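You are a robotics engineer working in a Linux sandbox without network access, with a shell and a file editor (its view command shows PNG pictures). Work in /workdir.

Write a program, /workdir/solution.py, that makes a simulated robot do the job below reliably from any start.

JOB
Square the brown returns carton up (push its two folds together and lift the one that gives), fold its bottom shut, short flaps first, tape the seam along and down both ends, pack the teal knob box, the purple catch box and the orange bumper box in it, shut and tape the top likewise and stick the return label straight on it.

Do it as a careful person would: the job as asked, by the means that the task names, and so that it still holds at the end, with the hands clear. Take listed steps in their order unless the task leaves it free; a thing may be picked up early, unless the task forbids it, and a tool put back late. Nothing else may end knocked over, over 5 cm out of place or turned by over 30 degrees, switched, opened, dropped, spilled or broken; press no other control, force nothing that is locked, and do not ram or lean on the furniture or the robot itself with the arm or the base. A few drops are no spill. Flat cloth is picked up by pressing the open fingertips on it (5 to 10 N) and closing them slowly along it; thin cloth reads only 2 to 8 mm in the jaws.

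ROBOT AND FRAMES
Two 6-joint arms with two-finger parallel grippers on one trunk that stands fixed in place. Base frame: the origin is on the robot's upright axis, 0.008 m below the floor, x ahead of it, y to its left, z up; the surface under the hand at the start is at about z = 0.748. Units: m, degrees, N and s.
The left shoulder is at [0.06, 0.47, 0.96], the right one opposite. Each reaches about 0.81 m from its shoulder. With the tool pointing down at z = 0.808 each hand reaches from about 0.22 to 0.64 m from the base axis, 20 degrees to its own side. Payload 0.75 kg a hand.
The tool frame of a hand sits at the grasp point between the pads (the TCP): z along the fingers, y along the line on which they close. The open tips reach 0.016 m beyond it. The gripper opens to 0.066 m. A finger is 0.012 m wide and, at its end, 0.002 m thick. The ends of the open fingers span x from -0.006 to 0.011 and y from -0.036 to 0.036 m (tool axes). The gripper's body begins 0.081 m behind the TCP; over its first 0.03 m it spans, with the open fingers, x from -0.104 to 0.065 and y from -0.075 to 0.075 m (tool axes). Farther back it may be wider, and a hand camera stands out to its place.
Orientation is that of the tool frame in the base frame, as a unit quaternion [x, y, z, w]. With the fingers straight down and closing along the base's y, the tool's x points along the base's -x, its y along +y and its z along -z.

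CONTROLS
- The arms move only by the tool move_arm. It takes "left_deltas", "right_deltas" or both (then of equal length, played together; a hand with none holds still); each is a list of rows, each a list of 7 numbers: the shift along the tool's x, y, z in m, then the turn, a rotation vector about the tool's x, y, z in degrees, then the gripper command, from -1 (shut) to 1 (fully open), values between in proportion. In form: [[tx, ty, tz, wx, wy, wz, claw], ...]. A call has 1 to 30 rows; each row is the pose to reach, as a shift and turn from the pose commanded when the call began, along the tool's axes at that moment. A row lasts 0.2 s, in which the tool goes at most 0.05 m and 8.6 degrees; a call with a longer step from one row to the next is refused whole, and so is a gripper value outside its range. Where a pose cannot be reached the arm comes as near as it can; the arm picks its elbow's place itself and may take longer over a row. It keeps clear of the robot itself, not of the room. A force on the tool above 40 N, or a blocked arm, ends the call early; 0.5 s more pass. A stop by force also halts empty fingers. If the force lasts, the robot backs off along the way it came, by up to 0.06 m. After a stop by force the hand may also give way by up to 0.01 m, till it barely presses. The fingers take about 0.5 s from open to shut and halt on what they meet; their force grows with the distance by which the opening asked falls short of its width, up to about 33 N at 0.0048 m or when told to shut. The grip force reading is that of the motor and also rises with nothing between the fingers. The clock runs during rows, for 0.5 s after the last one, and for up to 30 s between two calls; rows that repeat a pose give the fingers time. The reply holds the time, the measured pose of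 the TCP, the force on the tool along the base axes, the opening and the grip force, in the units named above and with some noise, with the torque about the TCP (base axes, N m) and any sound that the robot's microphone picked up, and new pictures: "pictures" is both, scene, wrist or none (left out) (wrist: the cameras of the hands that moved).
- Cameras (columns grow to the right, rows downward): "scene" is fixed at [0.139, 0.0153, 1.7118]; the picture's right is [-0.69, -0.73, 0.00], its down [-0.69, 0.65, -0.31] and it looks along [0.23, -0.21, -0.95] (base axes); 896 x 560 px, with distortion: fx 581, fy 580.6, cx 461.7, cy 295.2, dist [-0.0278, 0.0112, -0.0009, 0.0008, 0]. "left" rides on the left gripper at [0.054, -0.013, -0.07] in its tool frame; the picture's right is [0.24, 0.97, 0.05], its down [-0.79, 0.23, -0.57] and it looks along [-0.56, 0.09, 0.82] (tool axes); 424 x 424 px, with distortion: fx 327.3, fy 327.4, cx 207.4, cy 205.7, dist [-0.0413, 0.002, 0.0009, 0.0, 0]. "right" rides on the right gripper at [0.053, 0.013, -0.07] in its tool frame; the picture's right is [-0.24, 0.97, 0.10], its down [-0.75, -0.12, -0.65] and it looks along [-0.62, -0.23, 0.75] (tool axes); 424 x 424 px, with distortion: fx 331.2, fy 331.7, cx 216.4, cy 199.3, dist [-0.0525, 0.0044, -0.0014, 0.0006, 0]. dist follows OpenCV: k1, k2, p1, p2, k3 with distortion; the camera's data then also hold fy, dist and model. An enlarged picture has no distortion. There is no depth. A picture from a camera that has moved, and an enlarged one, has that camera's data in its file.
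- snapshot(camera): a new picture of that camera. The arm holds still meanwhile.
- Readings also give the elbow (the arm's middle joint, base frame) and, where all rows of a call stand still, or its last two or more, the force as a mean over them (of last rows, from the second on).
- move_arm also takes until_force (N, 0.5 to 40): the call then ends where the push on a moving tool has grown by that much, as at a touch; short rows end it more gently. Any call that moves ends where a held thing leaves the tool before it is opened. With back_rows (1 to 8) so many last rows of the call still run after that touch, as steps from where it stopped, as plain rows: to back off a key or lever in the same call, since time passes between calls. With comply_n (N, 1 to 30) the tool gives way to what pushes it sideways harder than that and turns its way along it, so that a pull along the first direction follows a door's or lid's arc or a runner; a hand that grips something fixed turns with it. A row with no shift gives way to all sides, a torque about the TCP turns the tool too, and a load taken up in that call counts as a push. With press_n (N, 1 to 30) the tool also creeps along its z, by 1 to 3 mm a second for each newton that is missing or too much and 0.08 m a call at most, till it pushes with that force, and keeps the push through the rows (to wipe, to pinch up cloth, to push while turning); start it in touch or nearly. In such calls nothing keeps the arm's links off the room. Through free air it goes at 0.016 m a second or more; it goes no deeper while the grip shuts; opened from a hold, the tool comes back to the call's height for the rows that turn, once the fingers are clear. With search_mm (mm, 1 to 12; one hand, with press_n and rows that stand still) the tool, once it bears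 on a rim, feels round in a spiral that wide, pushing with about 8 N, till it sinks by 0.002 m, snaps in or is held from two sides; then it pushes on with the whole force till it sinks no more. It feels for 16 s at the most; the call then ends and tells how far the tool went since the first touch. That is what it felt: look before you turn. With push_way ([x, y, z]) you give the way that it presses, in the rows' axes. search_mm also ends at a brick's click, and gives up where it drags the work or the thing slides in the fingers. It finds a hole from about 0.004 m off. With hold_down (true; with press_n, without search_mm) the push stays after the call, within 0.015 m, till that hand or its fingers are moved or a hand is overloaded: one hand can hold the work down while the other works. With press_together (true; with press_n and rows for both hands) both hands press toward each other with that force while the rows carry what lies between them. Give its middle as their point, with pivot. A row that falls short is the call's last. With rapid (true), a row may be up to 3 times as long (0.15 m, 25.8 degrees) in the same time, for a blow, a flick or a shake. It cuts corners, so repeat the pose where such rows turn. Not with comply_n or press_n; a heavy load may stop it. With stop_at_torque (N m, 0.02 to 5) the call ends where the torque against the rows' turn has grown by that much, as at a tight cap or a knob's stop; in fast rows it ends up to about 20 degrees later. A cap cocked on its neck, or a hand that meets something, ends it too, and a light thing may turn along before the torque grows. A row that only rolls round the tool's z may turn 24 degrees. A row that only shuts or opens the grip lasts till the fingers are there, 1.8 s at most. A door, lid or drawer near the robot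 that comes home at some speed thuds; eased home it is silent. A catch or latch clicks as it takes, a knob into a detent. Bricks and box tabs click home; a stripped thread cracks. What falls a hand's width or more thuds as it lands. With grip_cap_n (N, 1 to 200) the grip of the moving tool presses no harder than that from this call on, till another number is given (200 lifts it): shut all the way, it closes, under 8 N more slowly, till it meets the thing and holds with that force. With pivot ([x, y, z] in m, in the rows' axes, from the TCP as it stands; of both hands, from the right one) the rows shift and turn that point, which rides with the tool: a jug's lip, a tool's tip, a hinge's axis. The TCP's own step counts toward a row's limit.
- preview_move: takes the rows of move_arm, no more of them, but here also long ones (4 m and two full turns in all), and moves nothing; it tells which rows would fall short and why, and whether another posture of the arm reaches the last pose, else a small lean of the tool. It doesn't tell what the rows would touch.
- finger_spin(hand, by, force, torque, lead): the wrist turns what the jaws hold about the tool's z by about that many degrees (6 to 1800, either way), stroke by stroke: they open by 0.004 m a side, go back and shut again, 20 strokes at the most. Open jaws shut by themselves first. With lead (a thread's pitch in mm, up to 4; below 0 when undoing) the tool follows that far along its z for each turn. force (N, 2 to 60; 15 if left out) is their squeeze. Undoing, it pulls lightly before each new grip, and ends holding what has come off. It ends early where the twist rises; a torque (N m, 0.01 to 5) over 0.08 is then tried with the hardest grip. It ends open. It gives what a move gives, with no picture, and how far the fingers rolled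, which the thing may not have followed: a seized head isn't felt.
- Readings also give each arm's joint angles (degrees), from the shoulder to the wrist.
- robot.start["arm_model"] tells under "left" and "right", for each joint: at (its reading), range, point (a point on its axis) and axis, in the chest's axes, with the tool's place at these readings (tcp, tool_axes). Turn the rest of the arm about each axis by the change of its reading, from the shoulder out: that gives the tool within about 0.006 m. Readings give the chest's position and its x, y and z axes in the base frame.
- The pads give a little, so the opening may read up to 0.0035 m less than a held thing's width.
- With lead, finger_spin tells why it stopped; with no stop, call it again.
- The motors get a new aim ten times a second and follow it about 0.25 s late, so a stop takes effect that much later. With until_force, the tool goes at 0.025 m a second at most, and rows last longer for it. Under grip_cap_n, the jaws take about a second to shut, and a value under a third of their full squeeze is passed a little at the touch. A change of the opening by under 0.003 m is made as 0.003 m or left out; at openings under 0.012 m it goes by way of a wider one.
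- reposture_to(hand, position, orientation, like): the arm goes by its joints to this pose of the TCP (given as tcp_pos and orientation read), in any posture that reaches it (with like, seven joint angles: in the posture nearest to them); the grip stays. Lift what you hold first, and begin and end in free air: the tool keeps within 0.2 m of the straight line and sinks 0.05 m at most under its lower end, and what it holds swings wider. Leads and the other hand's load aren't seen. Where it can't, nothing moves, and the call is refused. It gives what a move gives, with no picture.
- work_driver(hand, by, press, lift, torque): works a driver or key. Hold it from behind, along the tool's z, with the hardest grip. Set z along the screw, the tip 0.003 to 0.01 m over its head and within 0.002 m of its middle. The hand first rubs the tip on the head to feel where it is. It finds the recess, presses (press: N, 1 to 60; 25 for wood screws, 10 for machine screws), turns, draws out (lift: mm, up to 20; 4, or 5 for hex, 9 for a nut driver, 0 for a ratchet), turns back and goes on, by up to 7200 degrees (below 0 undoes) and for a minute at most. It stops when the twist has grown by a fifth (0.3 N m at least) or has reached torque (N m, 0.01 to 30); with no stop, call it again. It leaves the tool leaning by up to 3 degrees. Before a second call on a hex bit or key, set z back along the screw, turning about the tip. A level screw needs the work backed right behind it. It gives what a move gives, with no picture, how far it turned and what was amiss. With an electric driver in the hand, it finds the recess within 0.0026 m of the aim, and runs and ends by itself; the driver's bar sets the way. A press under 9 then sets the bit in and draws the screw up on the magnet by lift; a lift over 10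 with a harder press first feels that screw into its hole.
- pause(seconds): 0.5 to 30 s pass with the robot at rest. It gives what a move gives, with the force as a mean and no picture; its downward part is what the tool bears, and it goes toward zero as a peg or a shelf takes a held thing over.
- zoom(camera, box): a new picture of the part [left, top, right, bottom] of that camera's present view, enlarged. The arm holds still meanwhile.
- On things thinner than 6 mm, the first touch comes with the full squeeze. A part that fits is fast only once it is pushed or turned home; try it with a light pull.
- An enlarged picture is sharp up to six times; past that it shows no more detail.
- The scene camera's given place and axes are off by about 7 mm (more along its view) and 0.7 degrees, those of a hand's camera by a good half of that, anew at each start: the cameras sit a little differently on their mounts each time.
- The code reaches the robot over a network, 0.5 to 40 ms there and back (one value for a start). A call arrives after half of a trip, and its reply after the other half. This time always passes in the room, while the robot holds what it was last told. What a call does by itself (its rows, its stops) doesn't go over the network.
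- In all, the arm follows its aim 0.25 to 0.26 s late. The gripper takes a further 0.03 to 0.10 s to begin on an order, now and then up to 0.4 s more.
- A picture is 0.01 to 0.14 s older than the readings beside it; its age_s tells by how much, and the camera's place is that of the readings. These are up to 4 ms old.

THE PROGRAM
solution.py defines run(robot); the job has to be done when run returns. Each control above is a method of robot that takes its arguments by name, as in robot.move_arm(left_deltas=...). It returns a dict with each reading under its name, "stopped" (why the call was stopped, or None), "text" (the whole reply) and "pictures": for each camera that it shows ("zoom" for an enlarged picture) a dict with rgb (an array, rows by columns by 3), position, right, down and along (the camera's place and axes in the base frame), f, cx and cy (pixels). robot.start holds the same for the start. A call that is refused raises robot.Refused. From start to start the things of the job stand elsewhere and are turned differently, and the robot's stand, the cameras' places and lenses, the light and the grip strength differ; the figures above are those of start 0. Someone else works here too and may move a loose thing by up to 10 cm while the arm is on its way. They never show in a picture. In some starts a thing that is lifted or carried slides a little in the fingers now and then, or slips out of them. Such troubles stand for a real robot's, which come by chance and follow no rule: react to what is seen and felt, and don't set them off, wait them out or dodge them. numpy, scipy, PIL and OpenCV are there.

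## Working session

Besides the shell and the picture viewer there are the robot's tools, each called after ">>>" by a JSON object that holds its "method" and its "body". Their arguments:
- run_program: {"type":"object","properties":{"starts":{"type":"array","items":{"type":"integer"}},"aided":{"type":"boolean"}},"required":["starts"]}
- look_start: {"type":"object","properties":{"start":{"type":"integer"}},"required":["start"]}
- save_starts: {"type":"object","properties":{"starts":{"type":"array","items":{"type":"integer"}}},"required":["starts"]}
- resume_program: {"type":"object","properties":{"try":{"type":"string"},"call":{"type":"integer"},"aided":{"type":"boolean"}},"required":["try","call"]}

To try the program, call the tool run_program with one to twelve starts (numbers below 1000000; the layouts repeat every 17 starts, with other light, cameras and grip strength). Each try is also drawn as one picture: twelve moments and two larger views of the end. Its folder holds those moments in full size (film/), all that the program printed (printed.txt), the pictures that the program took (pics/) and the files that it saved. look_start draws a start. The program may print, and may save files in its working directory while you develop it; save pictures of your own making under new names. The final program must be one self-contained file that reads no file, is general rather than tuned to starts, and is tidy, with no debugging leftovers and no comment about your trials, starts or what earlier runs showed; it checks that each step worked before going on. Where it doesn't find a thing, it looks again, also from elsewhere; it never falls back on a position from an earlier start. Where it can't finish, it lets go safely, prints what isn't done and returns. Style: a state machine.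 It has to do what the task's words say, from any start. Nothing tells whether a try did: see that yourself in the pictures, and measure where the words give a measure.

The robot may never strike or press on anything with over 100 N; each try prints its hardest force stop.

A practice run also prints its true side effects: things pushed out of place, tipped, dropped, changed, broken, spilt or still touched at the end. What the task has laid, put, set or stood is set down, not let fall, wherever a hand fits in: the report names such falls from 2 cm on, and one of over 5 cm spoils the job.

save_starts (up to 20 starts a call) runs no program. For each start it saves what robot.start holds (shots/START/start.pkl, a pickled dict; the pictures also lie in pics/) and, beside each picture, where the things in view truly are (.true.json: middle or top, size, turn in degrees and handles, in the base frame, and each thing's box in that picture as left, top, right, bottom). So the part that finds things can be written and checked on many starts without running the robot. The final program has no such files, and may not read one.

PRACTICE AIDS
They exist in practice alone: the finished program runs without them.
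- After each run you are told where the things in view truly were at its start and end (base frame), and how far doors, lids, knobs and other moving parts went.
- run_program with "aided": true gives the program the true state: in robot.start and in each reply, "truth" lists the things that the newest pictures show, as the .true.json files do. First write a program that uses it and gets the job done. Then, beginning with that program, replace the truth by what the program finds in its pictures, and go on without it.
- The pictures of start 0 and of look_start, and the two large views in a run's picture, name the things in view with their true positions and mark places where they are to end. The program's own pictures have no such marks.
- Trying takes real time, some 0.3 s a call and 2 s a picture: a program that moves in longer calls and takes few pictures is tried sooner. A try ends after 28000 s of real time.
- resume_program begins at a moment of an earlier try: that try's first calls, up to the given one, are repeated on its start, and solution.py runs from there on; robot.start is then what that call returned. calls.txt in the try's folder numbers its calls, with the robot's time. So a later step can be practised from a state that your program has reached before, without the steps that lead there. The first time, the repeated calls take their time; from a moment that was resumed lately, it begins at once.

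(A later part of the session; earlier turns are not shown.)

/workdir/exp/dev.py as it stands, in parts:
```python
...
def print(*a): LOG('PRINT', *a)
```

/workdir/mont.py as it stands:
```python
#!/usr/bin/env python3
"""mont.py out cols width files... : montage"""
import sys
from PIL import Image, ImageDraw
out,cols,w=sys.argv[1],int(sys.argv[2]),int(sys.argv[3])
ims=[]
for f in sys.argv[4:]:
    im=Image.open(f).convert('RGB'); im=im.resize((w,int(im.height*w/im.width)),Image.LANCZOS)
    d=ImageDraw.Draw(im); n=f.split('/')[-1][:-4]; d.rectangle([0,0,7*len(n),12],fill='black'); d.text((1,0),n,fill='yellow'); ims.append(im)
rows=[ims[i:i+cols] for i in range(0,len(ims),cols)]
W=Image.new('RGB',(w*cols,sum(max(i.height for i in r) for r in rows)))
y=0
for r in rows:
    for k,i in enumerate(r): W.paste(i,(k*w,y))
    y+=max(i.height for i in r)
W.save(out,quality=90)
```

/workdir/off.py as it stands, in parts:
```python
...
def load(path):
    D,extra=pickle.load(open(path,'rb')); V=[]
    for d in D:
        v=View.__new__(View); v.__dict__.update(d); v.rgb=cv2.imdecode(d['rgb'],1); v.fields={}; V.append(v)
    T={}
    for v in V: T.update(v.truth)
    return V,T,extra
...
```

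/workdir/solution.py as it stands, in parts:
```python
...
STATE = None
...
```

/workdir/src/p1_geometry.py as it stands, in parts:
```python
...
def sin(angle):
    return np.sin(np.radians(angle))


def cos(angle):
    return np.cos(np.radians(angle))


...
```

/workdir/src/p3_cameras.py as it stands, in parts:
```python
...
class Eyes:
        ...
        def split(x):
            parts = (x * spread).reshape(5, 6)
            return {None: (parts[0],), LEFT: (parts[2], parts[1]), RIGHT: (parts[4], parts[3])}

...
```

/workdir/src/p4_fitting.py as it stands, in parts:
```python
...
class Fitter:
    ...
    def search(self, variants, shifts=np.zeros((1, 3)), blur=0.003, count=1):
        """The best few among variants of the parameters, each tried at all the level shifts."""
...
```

```bash
cd /workdir && grep -n "FOLDED" src/p7_carton.py | head -2; python3 - <<'E'
import re,glob
for d in sorted(glob.glob('runs/08[079]*')+glob.glob('runs/09*')):
    o=[];on=False
    for l in open(d+'/log.txt'):
        if '==== STATE' in l:
            if on and len(C)>1 and T:
                g=lambda s:{k:int(v) for k,v in re.findall(r'([LR][TB])=(-?\d+)',s)}
                t,b,a=g(T),g(C[0]),g(C[-1])
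                if t:
                    k=max(t,key=lambda k:t[k]-b.get(k,t[k])); m0,m1=[list(map(float,re.search(r'\((.*?)\)',c)[1].split()))[5:] for c in (C[0],C[-1])]; i=max((0,2),key=lambda i:m1[i]-m0[i])
                    o.append(f"{k}{'fn'[i//2]} {b.get(k)}>{t[k]}>{a.get(k)}({m1[i]:.0f})")
            on='CREASE' in l; C=[];T=None
        elif on and '] carton' in l: C.append(l)
        elif on and '] T [' in l: T=l
    if o: print(d[5:].replace('start',''),*o)
E
python3 mont.py v/a.jpg 2 600 $(./PIC 090_209 $(awk '$1>525 && $1<565 && $4=="zoom"{print $1}' runs/090_start209/calls.txt | sed -n '1p;$p'))
```

```text
197:    sides = [LEFT_SIDE] if carton.posture == LYING else [side for side in LONG_FLAPS if carton.flaps[side] < UNFOLDED]
390:UNFOLDED, HALF_FOLDED, FOLDED = 10, 38, 83  # least angles at which a flap rests once it is bent, folded and creased
087_1 RBf 49>163>106(107) LBn 50>162>92(94) RTf 51>163>92(94) LTn 50>152>87(88)
087_2 RBf 51>165>102(103) LBn 50>110>64(64) LBn 64>163>93(93) RTf 50>159>93(93) LTn 50>159>90(90)
087_4 RBf 51>163>94(96) LBn 50>157>90(90) RTf 51>137>82(83) RTf 82>137>83(84) LTn 50>164>94(93)
087_9 RBf 51>165>105(106) LBn 50>156>91(90) RTf 51>166>97(97) LTn 51>164>94(92)
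089_204 RBf 50>162>94(96) LBf 51>162>94(97) LBn 94>166>100(100) RTf 50>165>94(95) LTn 50>158>91(94)
089_209 RBf 50>162>94(99) LBn 50>165>94(96) RTf 72>120>72(75) RTf 72>120>72(74)
089_210 RBf 51>162>103(106) LBn 50>159>91(90) RTf 51>164>94(96) LTn 51>156>91(92)
089_211 RBf 51>162>93(95) LBn 51>163>94(94)
089_215 RBf 51>164>94(96) LBn 50>156>89(89) RTf 51>162>94(96) LTn 51>163>93(94)
089_216 RBf 49>165>94(95) LBn 50>165>94(92) RTf 51>163>94(93) LTn 51>164>94(93)
089_220 RBf 50>158>92(94) LBn 51>164>93(92)
090_209 RBf 49>163>97(102) LBn 49>158>90(93) RTf 50>136>82(84) LTn 50>134>80(83)
090_211 RBf 50>162>93(94) LBn 51>164>94(93)
090_215 RBf 50>165>94(96) LBn 50>157>89(89) RTf 52>166>95(90) LTn 51>161>92(87)
090_216 RBf 49>164>93(94) LBn 50>157>89(89) RTf 51>162>94(94) LTn 50>164>94(93)
090_220 RBf 48>162>93(94) LBn 50>110>64(66) LBn 64>161>92(91)
090_231 RBf 51>161>94(95) LBn 51>161>94(95) RTf 51>165>97(97) LTn 51>162>95(94)
090_234 RBf 50>164>105(106) LBn 51>164>96(96) RTf 51>137>82(83) RTf 82>164>95(96) LTn 50>156>89(90)
090_236 RBf 51>164>103(103) LBn 50>160>91(91)
091_204 RBf 50>165>96(98) LBn 51>165>96(84)
091_211 RBf 51>164>100(101) LBn 50>110>64(66) LBn 64>163>95(94)
091_220 RBf 49>160>101(102) LBn 50>154>90(89)
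```

View /workdir/v/a.jpg

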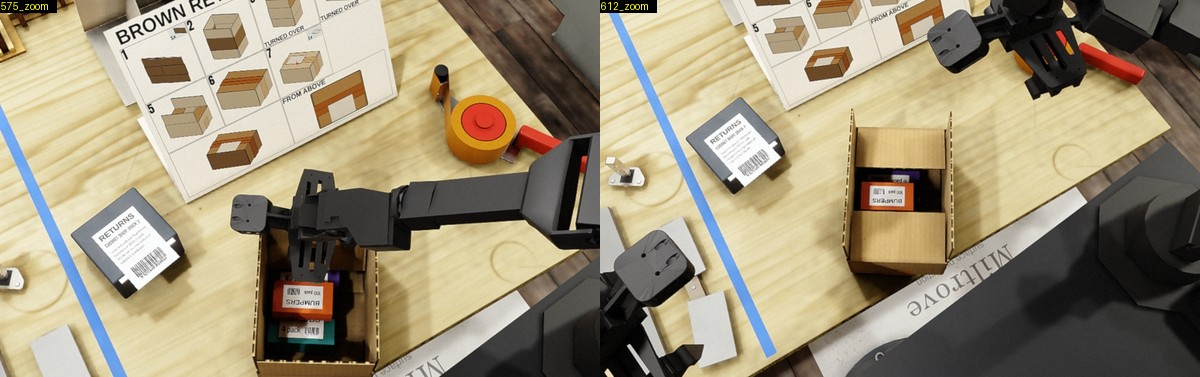

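```bash
cd /workdir && cat > exp/t_packed.py <<'E'
import re,glob,pickle,numpy as np,sys
for d in sorted(sum((glob.glob('runs/'+a) for a in sys.argv[1:]),[])):
    n=[int(l[1:].split()[0]) for l in open(d+'/log.txt') if 'STATE FOLD_SHORT' in l or 'STATE PACK' in l]
    L=[(int(l[1:].split()[0]),l.split()[-1]) for l in open(d+'/log.txt') if '==== STATE' in l]
    n=[b[0] for a,b in zip(L,L[1:]) if a[1]=='PACK' and b[1]=='FOLD_SHORT']
    if not n: continue
    f=[f for f in sorted(glob.glob(d+'/look_*_carton.pkl')) if int(f.split('_')[-2])>n[0]][0]
    T={}
    for v in pickle.load(open(f,'rb'))[0]: T.update(v['truth'])
    c=T['c']; y=(c['yaw']+90)%180-90; a=np.radians(y); al=np.array([np.cos(a),np.sin(a),0]); ac=np.array([-np.sin(a),np.cos(a),0]); o=[]
    for k in ('teal knob box','purple catch box','orange bumper box'):
        if k in T:
            t=T[k]; e=(np.array(t['centre'])-c['centre'])*1000; o.append(f"{k[0]} u{e@al:.0f} v{e@ac-76.8*np.sign(e@ac):.0f} yaw{(t['yaw']-y)%180-90:.0f} t{t['tilt']} top{(t['foot_top_z'][1]-c['centre'][2])*1000-50:.0f} {'x'.join(str(round(s*1000)) for s in t['size'])};")
    print(d[5:].replace('start',''),*o)
E
python3 exp/t_packed.py '087*' '089*' '090*'; sed -n '/^def packed_place\|^def slot/,$p' src/p8_boxes.py | head -5; sed -n '1,28p;88,160p' src/p8_boxes.py
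```

```text
087_1 t u-28 v28 yaw0 t7 top-57 90x52x36; p u33 v11 yaw0 t7 top-58 100x50x34; o u3 v27 yaw-1 t2 top-30 80x45x30;
087_2 t u-30 v20 yaw0 t7 top-56 91x52x36; p u31 v15 yaw-1 t7 top-59 101x50x34; o u2 v29 yaw-1 t2 top-30 81x45x30;
087_4 t u-27 v26 yaw-1 t6 top-55 96x56x39; p u34 v10 yaw1 t8 top-55 107x54x36; o u2 v26 yaw-2 t2 top-26 86x48x32;
087_9 t u-30 v21 yaw2 t7 top-56 92x53x37; p u34 v18 yaw0 t8 top-57 102x51x35; o u4 v25 yaw0 t2 top-29 82x46x31;
089_204 t u-26 v24 yaw-2 t6 top-57 89x51x35; p u35 v22 yaw-1 t8 top-58 98x49x33; o u5 v29 yaw-2 t2 top-31 79x44x30;
089_209 t u-2 v19 yaw3 t0 top-59 97x56x39; p u65 v18 yaw2 t90 top-41 108x54x37; o u2 v27 yaw-1 t0 top-27 86x48x32;
089_210 t u-28 v28 yaw0 t7 top-59 86x50x34; p u31 v24 yaw0 t7 top-60 95x48x32; o u2 v26 yaw1 t3 top-34 76x43x29;
089_215 t u-27 v28 yaw-2 t6 top-58 87x51x35; p u33 v23 yaw-1 t8 top-59 97x49x33; o u2 v28 yaw0 t2 top-32 78x44x29;
089_216 t u-31 v27 yaw-1 t7 top-56 90x52x36; p u30 v16 yaw0 t7 top-59 100x50x34; o u2 v26 yaw-1 t2 top-30 80x45x30;
090_209 t u-33 v21 yaw-1 t7 top-53 97x56x39; p u33 v19 yaw-1 t7 top-55 108x54x37; o u3 v20 yaw-2 t2 top-24 86x48x32;
090_215 t u-29 v25 yaw-3 t8 top-51 87x51x35; p u35 v17 yaw-1 t11 top-52 97x49x33; o u5 v26 yaw0 t4 top-27 78x44x29;
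090_216 t u-29 v26 yaw-1 t6 top-57 90x52x36; p u32 v19 yaw2 t8 top-58 100x50x34; o u-0 v30 yaw0 t3 top-30 80x45x30;
090_231 t u-28 v27 yaw-2 t18 top-48 88x51x35; p u30 v22 yaw-2 t21 top-49 97x49x33; o u0 v32 yaw0 t2 top-28 78x44x29;
090_234 t u-31 v22 yaw-1 t7 top-54 95x55x38; p u33 v16 yaw-1 t7 top-56 106x53x36; o u2 v27 yaw0 t2 top-26 84x47x32;
def slot_for(bench, box, along):
    """The held box at a place along the carton: the first two lie across its floor, the third on top of them."""
    carton = bench.things[CARTON]
    floor = bench.table + 2 * BOARD + 0.003 + (box.name == ORANGE) * 2 * bench.things[TEAL].slabs[0].half[2]
    middle = carton.top(along, HALF_WIDTH - 0.009 - box.slabs[0].half[0])
# ---------------------------------------------------------------- moving and packing the boxes

# A hold on a box: the hand's azimuth from the box's length, its pitch and its lean to the side.
TABLE_HOLDS = [(end, pitch, sway) for sway in (0, 9, -9) for pitch in (90, 70, 55) for end in (0, 180)]
PACKING_HOLDS = [(0, 65, 0), (180, 65, 0)]
SLOTS = {TEAL: -0.031, PURPLE: 0.031, ORANGE: 0}  # along the carton
BOX_LIFT = 0.048  # that takes a box clear of the others
HAND_ROOM = 0.05  # between the carton and a box, for that to be picked up


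def box_waypoint(box, hold, params=None):
    """The open hand astride a box, a little beyond its middle if it leans."""
    body, = box.model(box.params if params is None else params).slabs
    end, pitch, sway = hold
    local = (body.half[0] - 0.032) * (pitch < 70) * heading(end) + (body.half[2] - 0.015) * Z
    return Waypoint(body.centre + body.axes @ local, body.axes @ aim(end, pitch) @ turn(0, sway), OPEN)


def box_path(box, hold, height, params=None, claw=OPEN):
    astride = box_waypoint(box, hold, params)._replace(claw=claw)
    return [moved(astride, height * Z), moved(astride, 0.03 * Z), astride]


def hold_ease(mover, hand, box, hold, params=None):
    astride = box_waypoint(box, hold, params)
    return min(mover.ease(hand, [astride], (box.name, TABLE, FLAT, "unknown")) + 0.3,
               mover.ease(hand, [moved(astride, 0.02 * Z), moved(astride, 0.08 * Z)], (box.name,)))

    goal, hand, ease = free_spot(bench, box, suits)
    LOG("shift", box.name, goal - box.params, ease, [hand])
    require(ease > 0.1, f"there is no free spot for the {box.name}")
    pick_box(bench, hand, box, lambda: easiest(TABLE_HOLDS, lambda hold: hold_ease(mover, hand, box, hold),
                                               lambda hold: hold_ease(mover, hand, box, hold, goal))[0])
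    mover.travel(**{hand: box_path(box, box.hold, BOX_LIFT, goal, SHUT)})
    set_box_down(bench, hand, box, goal)


def clear_boxes(bench, slabs, names=BOXES):
    """Moves every box named that reaches into the slabs out of them, if possible to either side of the work."""
    for name in names:
        box = bench.things[name]

        def suits(params):
            gap = min(distance_to(slab, box.model(params).points).min() for slab in slabs)
            return min(0.3 + gap / 0.02, 0.4 if -0.37 < params[1] < -0.04 else 1)

        if name in bench.mover.obstacles and suits(box.params) < 0.3:
            shift_box(bench, box, suits)


def put_box_back(bench, hand):
    box = bench.things[bench.mover.arms[hand].cargo.name]
    bench.mover.travel(**{hand: box_path(box, box.hold, BOX_LIFT, claw=SHUT)})
    set_box_down(bench, hand, box, box.params)


def slot_for(bench, box, along):
    """The held box at a place along the carton: the first two lie across its floor, the third on top of them."""
    carton = bench.things[CARTON]
    floor = bench.table + 2 * BOARD + 0.003 + (box.name == ORANGE) * 2 * bench.things[TEAL].slabs[0].half[2]
    middle = carton.top(along, HALF_WIDTH - 0.009 - box.slabs[0].half[0])
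    return vec(*middle[:2], carton.yaw + 90 - box.hold[0], floor, box.params[4])


def entry_path(bench, box):
    """The way of the held box down the carton's middle, where the hand passes between the flaps' edges."""
    carton, slot = bench.things[CARTON], slot_for(bench, box, 0)
    down = box_waypoint(box, box.hold, slot)._replace(claw=SHUT)
    to_rim = carton.top(up=FLAP) - pose_of(slot)[0]
    return [moved(down, to_rim + 0.025 * Z), moved(down, to_rim - 0.02 * Z), moved(down, (to_rim[2] - 0.05) * Z),
            moved(down, BOX_LIFT * Z)]


def pack_box(bench, box):
    mover = bench.mover

    def best_hold(params=None):
        return easiest(PACKING_HOLDS, lambda hold: hold_ease(mover, RIGHT, box, hold, params))

    def handy(params=None):
        return best_hold(params)[1]

    if handy() < 0.5:
        if free_spot(bench, box, handy)[2] < 0.25:
            later = BOXES[BOXES.index(box.name) + 1:]
            in_the_way = {name: mover.obstacles.pop(name) for name in later}
            body, = box.model(free_spot(bench, box, handy)[0]).slabs
            mover.obstacles.update(in_the_way)
            clear_boxes(bench, [grown(body, 0.015)], later)
        shift_box(bench, box, handy)
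    pick_box(bench, RIGHT, box, lambda: best_hold()[0])
    bench.look(CARTON, [LEFT], step_back=True)
    way_in = bench.approach(CARTON, lambda: {RIGHT: entry_path(bench, box)}, [LEFT])[RIGHT]
    mover.go(0.06, 2, right=way_in[:2])
    require(mover.error(RIGHT)[2] < 0.012, f"the {box.name} does not go into the carton")
    mover.go(0.06, right=way_in[2:])
    bench.glance(CARTON, [LEFT])
    set_box_down(bench, RIGHT, box, slot_for(bench, box, SLOTS[box.name]))
    mover.go(0.08, right=[waypoint._replace(claw=mover.arms[RIGHT].claw) for waypoint in way_in[::-1]])
```

```bash
cd /workdir && python3 ed.py set_box_down; grep -n "SHORT_FLAPS.*=\|NEAR_END.*=" src/p5_things.py; grep -n "SLOTS" src/*.py sim.py | cut -c1-120; python3 - <<'E'
import re,glob
o=[]
for d in sorted(glob.glob('runs/08[79]*')+glob.glob('runs/09*')):
    T=None
    for l in open(d+'/log.txt'):
        if '==== STATE' in l: T=[] if 'FOLD_LONG' in l else None
        elif T is not None and (m:=re.search(r'\] T \S+ (\[\S+\])',l)):
            T.append(eval(m[1]))
            if len(T)==2: o.append(T[1][2])
print(sorted(o))
E
```

```text
def set_box_down(bench, hand, box, params):
    """Lowers the held box to where `params` have it, and rises clear of it."""
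    mover = bench.mover
    width = 2 * box.slabs[0].half[1]
    down = box_waypoint(box, box.hold, params)._replace(claw=SHUT)
    mover.check_hold(hand)
    mover.go(0.06, 2, **{hand: [moved(down, BOX_LIFT * Z), down]})
    TRACE(mover, bench, True, down.place)
    require(mover.error(hand)[2] < 0.017, f"the {box.name} has come down on something")
    mover.grip(hand, claw_for(width + 0.01), 3, grip_cap_n=200)
    mover.arms[hand].cargo, box.params = EMPTY, params
    bench.note(box.name)
    mover.shift(0.08, **{hand: BOX_LIFT * Z})

src/p8_boxes.py:6:SLOTS = {TEAL: -0.031, PURPLE: 0.031, ORANGE: 0}  # along the carton
src/p8_boxes.py:157:    set_box_down(bench, RIGHT, box, slot_for(bench, box, SLOTS[box.name]))
[-5, -4, -2, -2, -2, -2, -2, -1, -1, -1, 0, 1, 2, 2, 3, 3, 3, 3, 3, 3, 4, 4, 4, 4, 4, 4, 4, 4, 4, 4, 4, 4, 4, 5, 5, 5, 5, 5, 5, 5, 6, 6, 6, 6, 6, 7, 7, 7, 7, 7, 8, 8, 9, 9, 9, 9, 10, 10, 10, 11, 11, 11, 11, 11, 12, 12, 12, 12, 12, 12, 13, 13, 13, 13]
```

```bash
cd /workdir && ls && wc -l src/*.py && cat B
```

```text
B
DRY
F
G
L
P
PIC
PP
R
S
T
TC
TT
__pycache__
_e.py
build.sh
cache
dry.py
dry.sh
ed.py
exp
last.sh
mk.sh
mont.py
off.py
pics
runs
shots
sim.py
solution.py
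src
start0
v
   156 src/dev0.py
    86 src/harness.py
   214 src/p1_geometry.py
   368 src/p2_motion.py
   210 src/p3_cameras.py
   156 src/p4_fitting.py
   195 src/p5_things.py
   355 src/p6_bench.py
   459 src/p7_carton.py
   160 src/p8_boxes.py
   255 src/p9_tape.py
   115 src/p9b_label.py
   243 src/p9c_job.py
     6 src/q_run.py
  2978 total
#!/bin/bash
cd /workdir; (python3 _e.py && echo > _e.py && ./build.sh "$@" && echo built) || echo "broken (" > solution.py
```

```bash
cd /workdir && cat src/p8_boxes.py src/p9c_job.py src/q_run.py
```

```text
# ---------------------------------------------------------------- moving and packing the boxes

# A hold on a box: the hand's azimuth from the box's length, its pitch and its lean to the side.
TABLE_HOLDS = [(end, pitch, sway) for sway in (0, 9, -9) for pitch in (90, 70, 55) for end in (0, 180)]
PACKING_HOLDS = [(0, 65, 0), (180, 65, 0)]
SLOTS = {TEAL: -0.031, PURPLE: 0.031, ORANGE: 0}  # along the carton
BOX_LIFT = 0.048  # that takes a box clear of the others
HAND_ROOM = 0.05  # between the carton and a box, for that to be picked up


def box_waypoint(box, hold, params=None):
    """The open hand astride a box, a little beyond its middle if it leans."""
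    body, = box.model(box.params if params is None else params).slabs
    end, pitch, sway = hold
    local = (body.half[0] - 0.032) * (pitch < 70) * heading(end) + (body.half[2] - 0.015) * Z
    return Waypoint(body.centre + body.axes @ local, body.axes @ aim(end, pitch) @ turn(0, sway), OPEN)


def box_path(box, hold, height, params=None, claw=OPEN):
    astride = box_waypoint(box, hold, params)._replace(claw=claw)
    return [moved(astride, height * Z), moved(astride, 0.03 * Z), astride]


def hold_ease(mover, hand, box, hold, params=None):
    astride = box_waypoint(box, hold, params)
    return min(mover.ease(hand, [astride], (box.name, TABLE, FLAT, "unknown")) + 0.3,
               mover.ease(hand, [moved(astride, 0.02 * Z), moved(astride, 0.08 * Z)], (box.name,)))


def pick_box(bench, hand, box, choose_hold):
    """Grips a box and lifts it just clear of the others."""
    mover = bench.mover
    bench.approach(box.name, lambda: {hand: box_path(box, choose_hold(), 0.06)})
    hold = choose_hold()
    require(hold_ease(mover, hand, box, hold) > -0.1, f"the {box.name} has come to lie out of the {hand} hand's reach")
    astride, (body,) = box_waypoint(box, hold), box.slabs
    mover.travel(**{hand: box_path(box, hold, 0.06)})
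    mover.go(0.05, 2, **{hand: [moved(astride, 0.03 * Z), astride]})
    mover.grip(hand, SHUT, 6, grip_cap_n=14)
    centres = body.centre + np.outer((-0.6, 0, 0.6), body.half[0] * body.axes[:, 0])
    local = (centres - astride.place) @ astride.axes
    box.hold = hold
    bench.lift(hand, Cargo(box.name, 2 * body.half[1], 1, np.c_[local, [0.03] * 3], local[1]), BOX_LIFT)


def set_box_down(bench, hand, box, params):
    """Lowers the held box to where `params` have it, and rises clear of it."""
    mover = bench.mover
    width = 2 * box.slabs[0].half[1]
    down = box_waypoint(box, box.hold, params)._replace(claw=SHUT)
    mover.check_hold(hand)
    mover.go(0.06, 2, **{hand: [moved(down, BOX_LIFT * Z), down]})
    TRACE(mover, bench, True, down.place)
    require(mover.error(hand)[2] < 0.017, f"the {box.name} has come down on something")
    mover.grip(hand, claw_for(width + 0.01), 3, grip_cap_n=200)
    mover.arms[hand].cargo, box.params = EMPTY, params
    bench.note(box.name)
    mover.shift(0.08, **{hand: BOX_LIFT * Z})


def free_spot(bench, box, suits):
    """The nearest free spot for a box that `suits` rates as good, the hand to take it there, and how easy that is."""
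    mover = bench.mover
    neighbours = bench.others(box.name, GUN) + [grown(slab, 0.04) for slab in bench.things[GUN].slabs]
    pick_ease = {(hand, hold): hold_ease(mover, hand, box, hold) for hold in TABLE_HOLDS for hand in HANDS}
    ways = [way for way, ease in pick_ease.items() if ease > min(max(pick_ease.values()) - 0.3, 0.4)]

    def best_way(params):
        return easiest(ways, lambda way: hold_ease(mover, way[0], box, way[1], params))

    def room(params):
        origin, axes = pose_of(params)
        points = origin + level_grid((-1, -1), (1.1, 1.1), 1, 0.4).reshape(-1, 3) * box.slabs[0].half @ axes.T
        inside = min(cv2.pointPolygonTest(bench.own_area, (float(x), float(y)), True) for x, y, _ in points[::5])
        return min(1 + inside / 0.03, (points[:, 0].min() - bench.edge) / 0.01,
                   min(distance_to(slab, np.vstack([points, points + 0.06 * Z])).min() for slab in neighbours) / 0.012)

    spots = level_grid((-0.21, -0.45), (0.28, 0.22), 0, 0.015).reshape(-1, 3)
    moves = sorted(((*spot[:2], by, 0, 0) for spot in spots for by in range(-90, 91, 30)),
                   key=lambda move: math.hypot(move[0], move[1], move[2] / 2000))
    goal, ease = easiest((box.params + move for move in moves), room, suits, lambda params: best_way(params)[1])
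    return goal, best_way(goal)[0][0], ease


def shift_box(bench, box, suits):
    """Moves a box to the nearest free spot that `suits` rates as good."""
    mover = bench.mover
    goal, hand, ease = free_spot(bench, box, suits)
    LOG("shift", box.name, goal - box.params, ease, [hand])
    require(ease > 0.1, f"there is no free spot for the {box.name}")
    pick_box(bench, hand, box, lambda: easiest(TABLE_HOLDS, lambda hold: hold_ease(mover, hand, box, hold),
                                               lambda hold: hold_ease(mover, hand, box, hold, goal))[0])
    mover.travel(**{hand: box_path(box, box.hold, BOX_LIFT, goal, SHUT)})
    set_box_down(bench, hand, box, goal)


def clear_boxes(bench, slabs, names=BOXES):
    """Moves every box named that reaches into the slabs out of them, if possible to either side of the work."""
    for name in names:
        box = bench.things[name]

        def suits(params):
            gap = min(distance_to(slab, box.model(params).points).min() for slab in slabs)
            return min(0.3 + gap / 0.02, 0.4 if -0.37 < params[1] < -0.04 else 1)

        if name in bench.mover.obstacles and suits(box.params) < 0.3:
            shift_box(bench, box, suits)


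def put_box_back(bench, hand):
    box = bench.things[bench.mover.arms[hand].cargo.name]
    bench.mover.travel(**{hand: box_path(box, box.hold, BOX_LIFT, claw=SHUT)})
    set_box_down(bench, hand, box, box.params)


def slot_for(bench, box, along):
    """The held box at a place along the carton: the first two lie across its floor, the third on top of them."""
    carton = bench.things[CARTON]
    floor = bench.table + 2 * BOARD + 0.003 + (box.name == ORANGE) * 2 * bench.things[TEAL].slabs[0].half[2]
    middle = carton.top(along, HALF_WIDTH - 0.009 - box.slabs[0].half[0])
    return vec(*middle[:2], carton.yaw + 90 - box.hold[0], floor, box.params[4])


def entry_path(bench, box):
    """The way of the held box down the carton's middle, where the hand passes between the flaps' edges."""
    carton, slot = bench.things[CARTON], slot_for(bench, box, 0)
    down = box_waypoint(box, box.hold, slot)._replace(claw=SHUT)
    to_rim = carton.top(up=FLAP) - pose_of(slot)[0]
    return [moved(down, to_rim + 0.025 * Z), moved(down, to_rim - 0.02 * Z), moved(down, (to_rim[2] - 0.05) * Z),
            moved(down, BOX_LIFT * Z)]


def pack_box(bench, box):
    mover = bench.mover

    def best_hold(params=None):
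        return easiest(PACKING_HOLDS, lambda hold: hold_ease(mover, RIGHT, box, hold, params))

    def handy(params=None):
        return best_hold(params)[1]

    if handy() < 0.5:
        if free_spot(bench, box, handy)[2] < 0.25:
            later = BOXES[BOXES.index(box.name) + 1:]
            in_the_way = {name: mover.obstacles.pop(name) for name in later}
            body, = box.model(free_spot(bench, box, handy)[0]).slabs
            mover.obstacles.update(in_the_way)
            clear_boxes(bench, [grown(body, 0.015)], later)
        shift_box(bench, box, handy)
    pick_box(bench, RIGHT, box, lambda: best_hold()[0])
    bench.look(CARTON, [LEFT], step_back=True)
    way_in = bench.approach(CARTON, lambda: {RIGHT: entry_path(bench, box)}, [LEFT])[RIGHT]
    mover.go(0.06, 2, right=way_in[:2])
    require(mover.error(RIGHT)[2] < 0.012, f"the {box.name} does not go into the carton")
    mover.go(0.06, right=way_in[2:])
    bench.glance(CARTON, [LEFT])
    set_box_down(bench, RIGHT, box, slot_for(bench, box, SLOTS[box.name]))
    mover.go(0.08, right=[waypoint._replace(claw=mover.arms[RIGHT].claw) for waypoint in way_in[::-1]])


# ---------------------------------------------------------------- the job

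MOST_SETBACKS = 4  # in one state before the job is given up
MOST_VISITS = 25  # to one state for one task
MOST_MOVES = 7  # of the carton for one task
SQUARING, BOTTOM, TURNING, TOP = "squaring up", "taping the bottom shut", "turning over", "taping the top shut"


class State(enum.Enum):
    SURVEY = enum.auto()
    MAKE_ROOM = enum.auto()
    OPEN_UP = enum.auto()
    SQUARE = enum.auto()
    SET_IN_PLACE = enum.auto()
    FOLD_SHORT = enum.auto()
    CREASE_SHORT = enum.auto()
    FOLD_LONG = enum.auto()
    TAKE_GUN = enum.auto()
    TAPE = enum.auto()
    RETURN_GUN = enum.auto()
    CHECK_TAPE = enum.auto()
    TURN_OVER = enum.auto()
    PACK = enum.auto()
    TAKE_LABEL = enum.auto()
    STICK_LABEL = enum.auto()
    RUB_LABEL = enum.auto()
    RECOVER = enum.auto()
    WITHDRAW = enum.auto()
    DONE = enum.auto()


class Job:
    """The state machine. Each state has a method of its name that returns the next state.

    A state that finds that its step has not worked raises Setback; it is then begun anew by way of RECOVER.
    """

    def __init__(self, robot):
        self.mover = Mover(robot)
        self.bench = Bench(self.mover)
        self.to_do = [SQUARING, BOTTOM, TURNING, *BOXES, TOP, LABEL]
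        self.flaps, self.taping = SHORT_FLAPS + LONG_FLAPS, Taping()  # still to be folded and taped on this side
        self.spot = None  # where the carton is to stand for the next task
        self.gun_home = self.gun_left_at = None
        self.interrupted = State.SURVEY
        self.visits, self.setbacks, self.moves = Counter(), Counter(), Counter()

    @property
    def carton(self):
        return self.bench.things[CARTON]

    @property
    def step(self):
        return self.interrupted, len(self.to_do)

    def in_place(self):
        """Whether the carton stands where the next task can be done."""
        if self.carton.posture != self.spot.posture:
            return False
        return alike(self.carton.params, self.spot.params, 0.8) or self.to_do[0] != TURNING and min(
            standing_ease(self.bench, self.carton), work_ease(self.mover, self.carton)) > 0.35

    def next_work(self):
        """The state that goes on with the carton once it stands in place."""
        if self.to_do[0] not in (BOTTOM, TOP):
            return State.TURN_OVER if self.to_do[0] == TURNING else State.PACK
        if not self.flaps:
            return State.TAKE_GUN
        if self.flaps[0] in LONG_FLAPS:
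            return State.FOLD_LONG
        return State.FOLD_SHORT if self.carton.flaps[self.flaps[0]] < HALF_FOLDED else State.CREASE_SHORT

    def holds(self, name):
        return any(arm.cargo.name == name for arm in self.mover.arms.values())

    def advance(self, state):
        """Carries out a state and returns the next one."""
        visit = state, len(self.to_do)
        self.visits[visit] += state not in (State.RECOVER, State.WITHDRAW)
        try:
            require(self.visits[visit] <= MOST_VISITS, "the work does not get on")
            return getattr(self, state.name.lower())()
        except Exception as trouble:  # whatever it is, the hands are to let go safely
            return self.set_back(state, trouble)

    def set_back(self, state, trouble):
        """Counts a setback; after too many in one step, the job is wound up."""
        print(f"Setback in {state.name}: {trouble}")
        if state is not State.RECOVER:
            self.interrupted = state
        self.setbacks[self.step] += 1
        if self.setbacks[self.step] > MOST_SETBACKS:
            if self.interrupted is State.WITHDRAW:
                return State.DONE
            self.interrupted = State.WITHDRAW
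        return State.RECOVER

    def survey(self):
        for hand in HANDS:
            self.mover.anchor(hand)
        self.bench.survey()
        self.gun_home = self.gun_left_at = self.bench.things[GUN].params
        LOG("edge", self.bench.edge)
        return State.MAKE_ROOM

    def make_room(self):
        bench = self.bench
        goal = place_to_open(bench)
        LOG("drag", (goal - bench.things[FLAT].params)[:2])
        clear_boxes(bench, opening_room(self.mover, goal))
        if np.linalg.norm(goal - bench.things[FLAT].params) > 0.01:
            drag_flat(bench, goal)
        return State.OPEN_UP

    def open_up(self):
        pop_open(self.bench, (0, -0.0015, 0.001)[self.setbacks[self.step] % 3])
        return State.SQUARE

    def square(self):
        overfold(self.bench)
        require(abs(self.carton.corner - 90) < 10, "the carton is not square")
        self.to_do.remove(SQUARING)
        return State.SET_IN_PLACE

    def set_in_place(self):
        bench, carton, task = self.bench, self.carton, self.to_do[0]
        if self.spot is None:
            self.spot = turning_spot(bench, carton) if task == TURNING else work_spot(bench, BOTTOM_UP if task == BOTTOM else UPRIGHT)
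        if self.in_place():
            return self.next_work()
        self.moves[task] += 1
        require(self.moves[task] <= MOST_MOVES, "the carton does not come to stand where it should")
        if task in (BOTTOM, TEAL) and min(carton.flaps[LONG_FLAPS]) < UNFOLDED:
            stand = next_stand(bench, self.spot)
            clear_boxes(bench, [stand.footprint(), self.spot.footprint(HAND_ROOM)])
            carry_by_flap(bench, stand)
        else:
            stand = self.spot
            clear_boxes(bench, sliding_room(carton, stand) + turning_room(stand) * (task == TURNING), [name for name in BOXES if name in self.to_do])
            slide(bench, stand)
        return State.SET_IN_PLACE

    def fold_short(self):
        fold_flap(self.bench, self.flaps[0])
        return State.SET_IN_PLACE

    def crease_short(self):
        crease_flap(self.bench, self.flaps[0])
        self.flaps.pop(0)
        return State.SET_IN_PLACE

    def fold_long(self):
        fold_flap(self.bench, self.flaps[0])
        self.flaps.pop(0)
        return State.SET_IN_PLACE

    def take_gun(self):
        if not self.holds(GUN):
            grip_gun(self.bench)
            found = self.bench.things[GUN].params
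            if self.gun_left_at is not None and not alike(found, self.gun_left_at):
                self.gun_home = found  # someone else has given it a new place
            self.gun_left_at = None
            lift_gun(self.bench)
        return State.TAPE if self.taping.to_do else State.RETURN_GUN

    def tape(self):
        if not self.holds(GUN):
            return State.TAKE_GUN
        if self.in_place():
            tape_seam(self.bench, self.taping)
        return State.RETURN_GUN

    def return_gun(self):
        if self.holds(GUN):
            lay_gun(self.bench, self.gun_home)
        found = self.bench.look(GUN, [RIGHT]).params
        if not alike(found, self.gun_home, 1.8):
            return State.TAKE_GUN
        self.gun_left_at = found
        return State.CHECK_TAPE

    def check_tape(self):
        if self.taping.to_do:
            return State.SET_IN_PLACE
        self.taping.to_do = missing_strokes(self.bench, self.taping)
        require(not self.taping.to_do, "some tape is missing")
        self.flaps, self.taping, self.spot = SHORT_FLAPS + LONG_FLAPS, Taping(), None
        return State.SET_IN_PLACE if self.to_do.pop(0) == BOTTOM else State.TAKE_LABEL

    def turn_over(self):
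        if self.in_place():
            clear_boxes(self.bench, turning_room(self.carton))
            turn_over(self.bench)
        if self.carton.posture == UPRIGHT:
            self.to_do.remove(TURNING)
            self.spot = None
        return State.SET_IN_PLACE

    def pack(self):
        pack_box(self.bench, self.bench.things[self.to_do[0]])
        self.to_do.pop(0)
        return State.PACK if self.to_do[0] in BOXES else State.FOLD_SHORT

    def take_label(self):
        take_label(self.bench)
        return State.STICK_LABEL

    def stick_label(self):
        if not self.holds(LABEL):
            return State.TAKE_LABEL
        stick_label(self.bench)
        return State.RUB_LABEL

    def rub_label(self):
        if abs(rub_label(self.bench)) < 5:
            self.to_do.remove(LABEL)
        return State.WITHDRAW

    def recover(self):
        self.bench.free_hands()
        for hand, arm in self.mover.arms.items():
            if arm.cargo.name in BOXES:
                put_box_back(self.bench, hand)
        if self.interrupted is not State.WITHDRAW:
            self.bench.find_carton()
        if self.interrupted in (State.OPEN_UP, State.SQUARE):
            return State.OPEN_UP if CARTON in self.bench.things else State.MAKE_ROOM
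        if self.interrupted in (State.FOLD_SHORT, State.CREASE_SHORT, State.FOLD_LONG, State.PACK):
            return State.SET_IN_PLACE
        return self.interrupted

    def withdraw(self):
        if self.holds(GUN):
            lay_gun(self.bench, self.gun_home)
        for hand, arm in self.mover.arms.items():
            if arm.cargo is not EMPTY:
                self.mover.let_down([hand])
                self.bench.free_hands()
        self.bench.park()
        return State.DONE


def run(robot):
    job, state = Job(robot), State.SURVEY
    while state is not State.DONE:
        state = job.advance(state)
    if job.to_do:
        print("Not done:", ", ".join(job.to_do))
```

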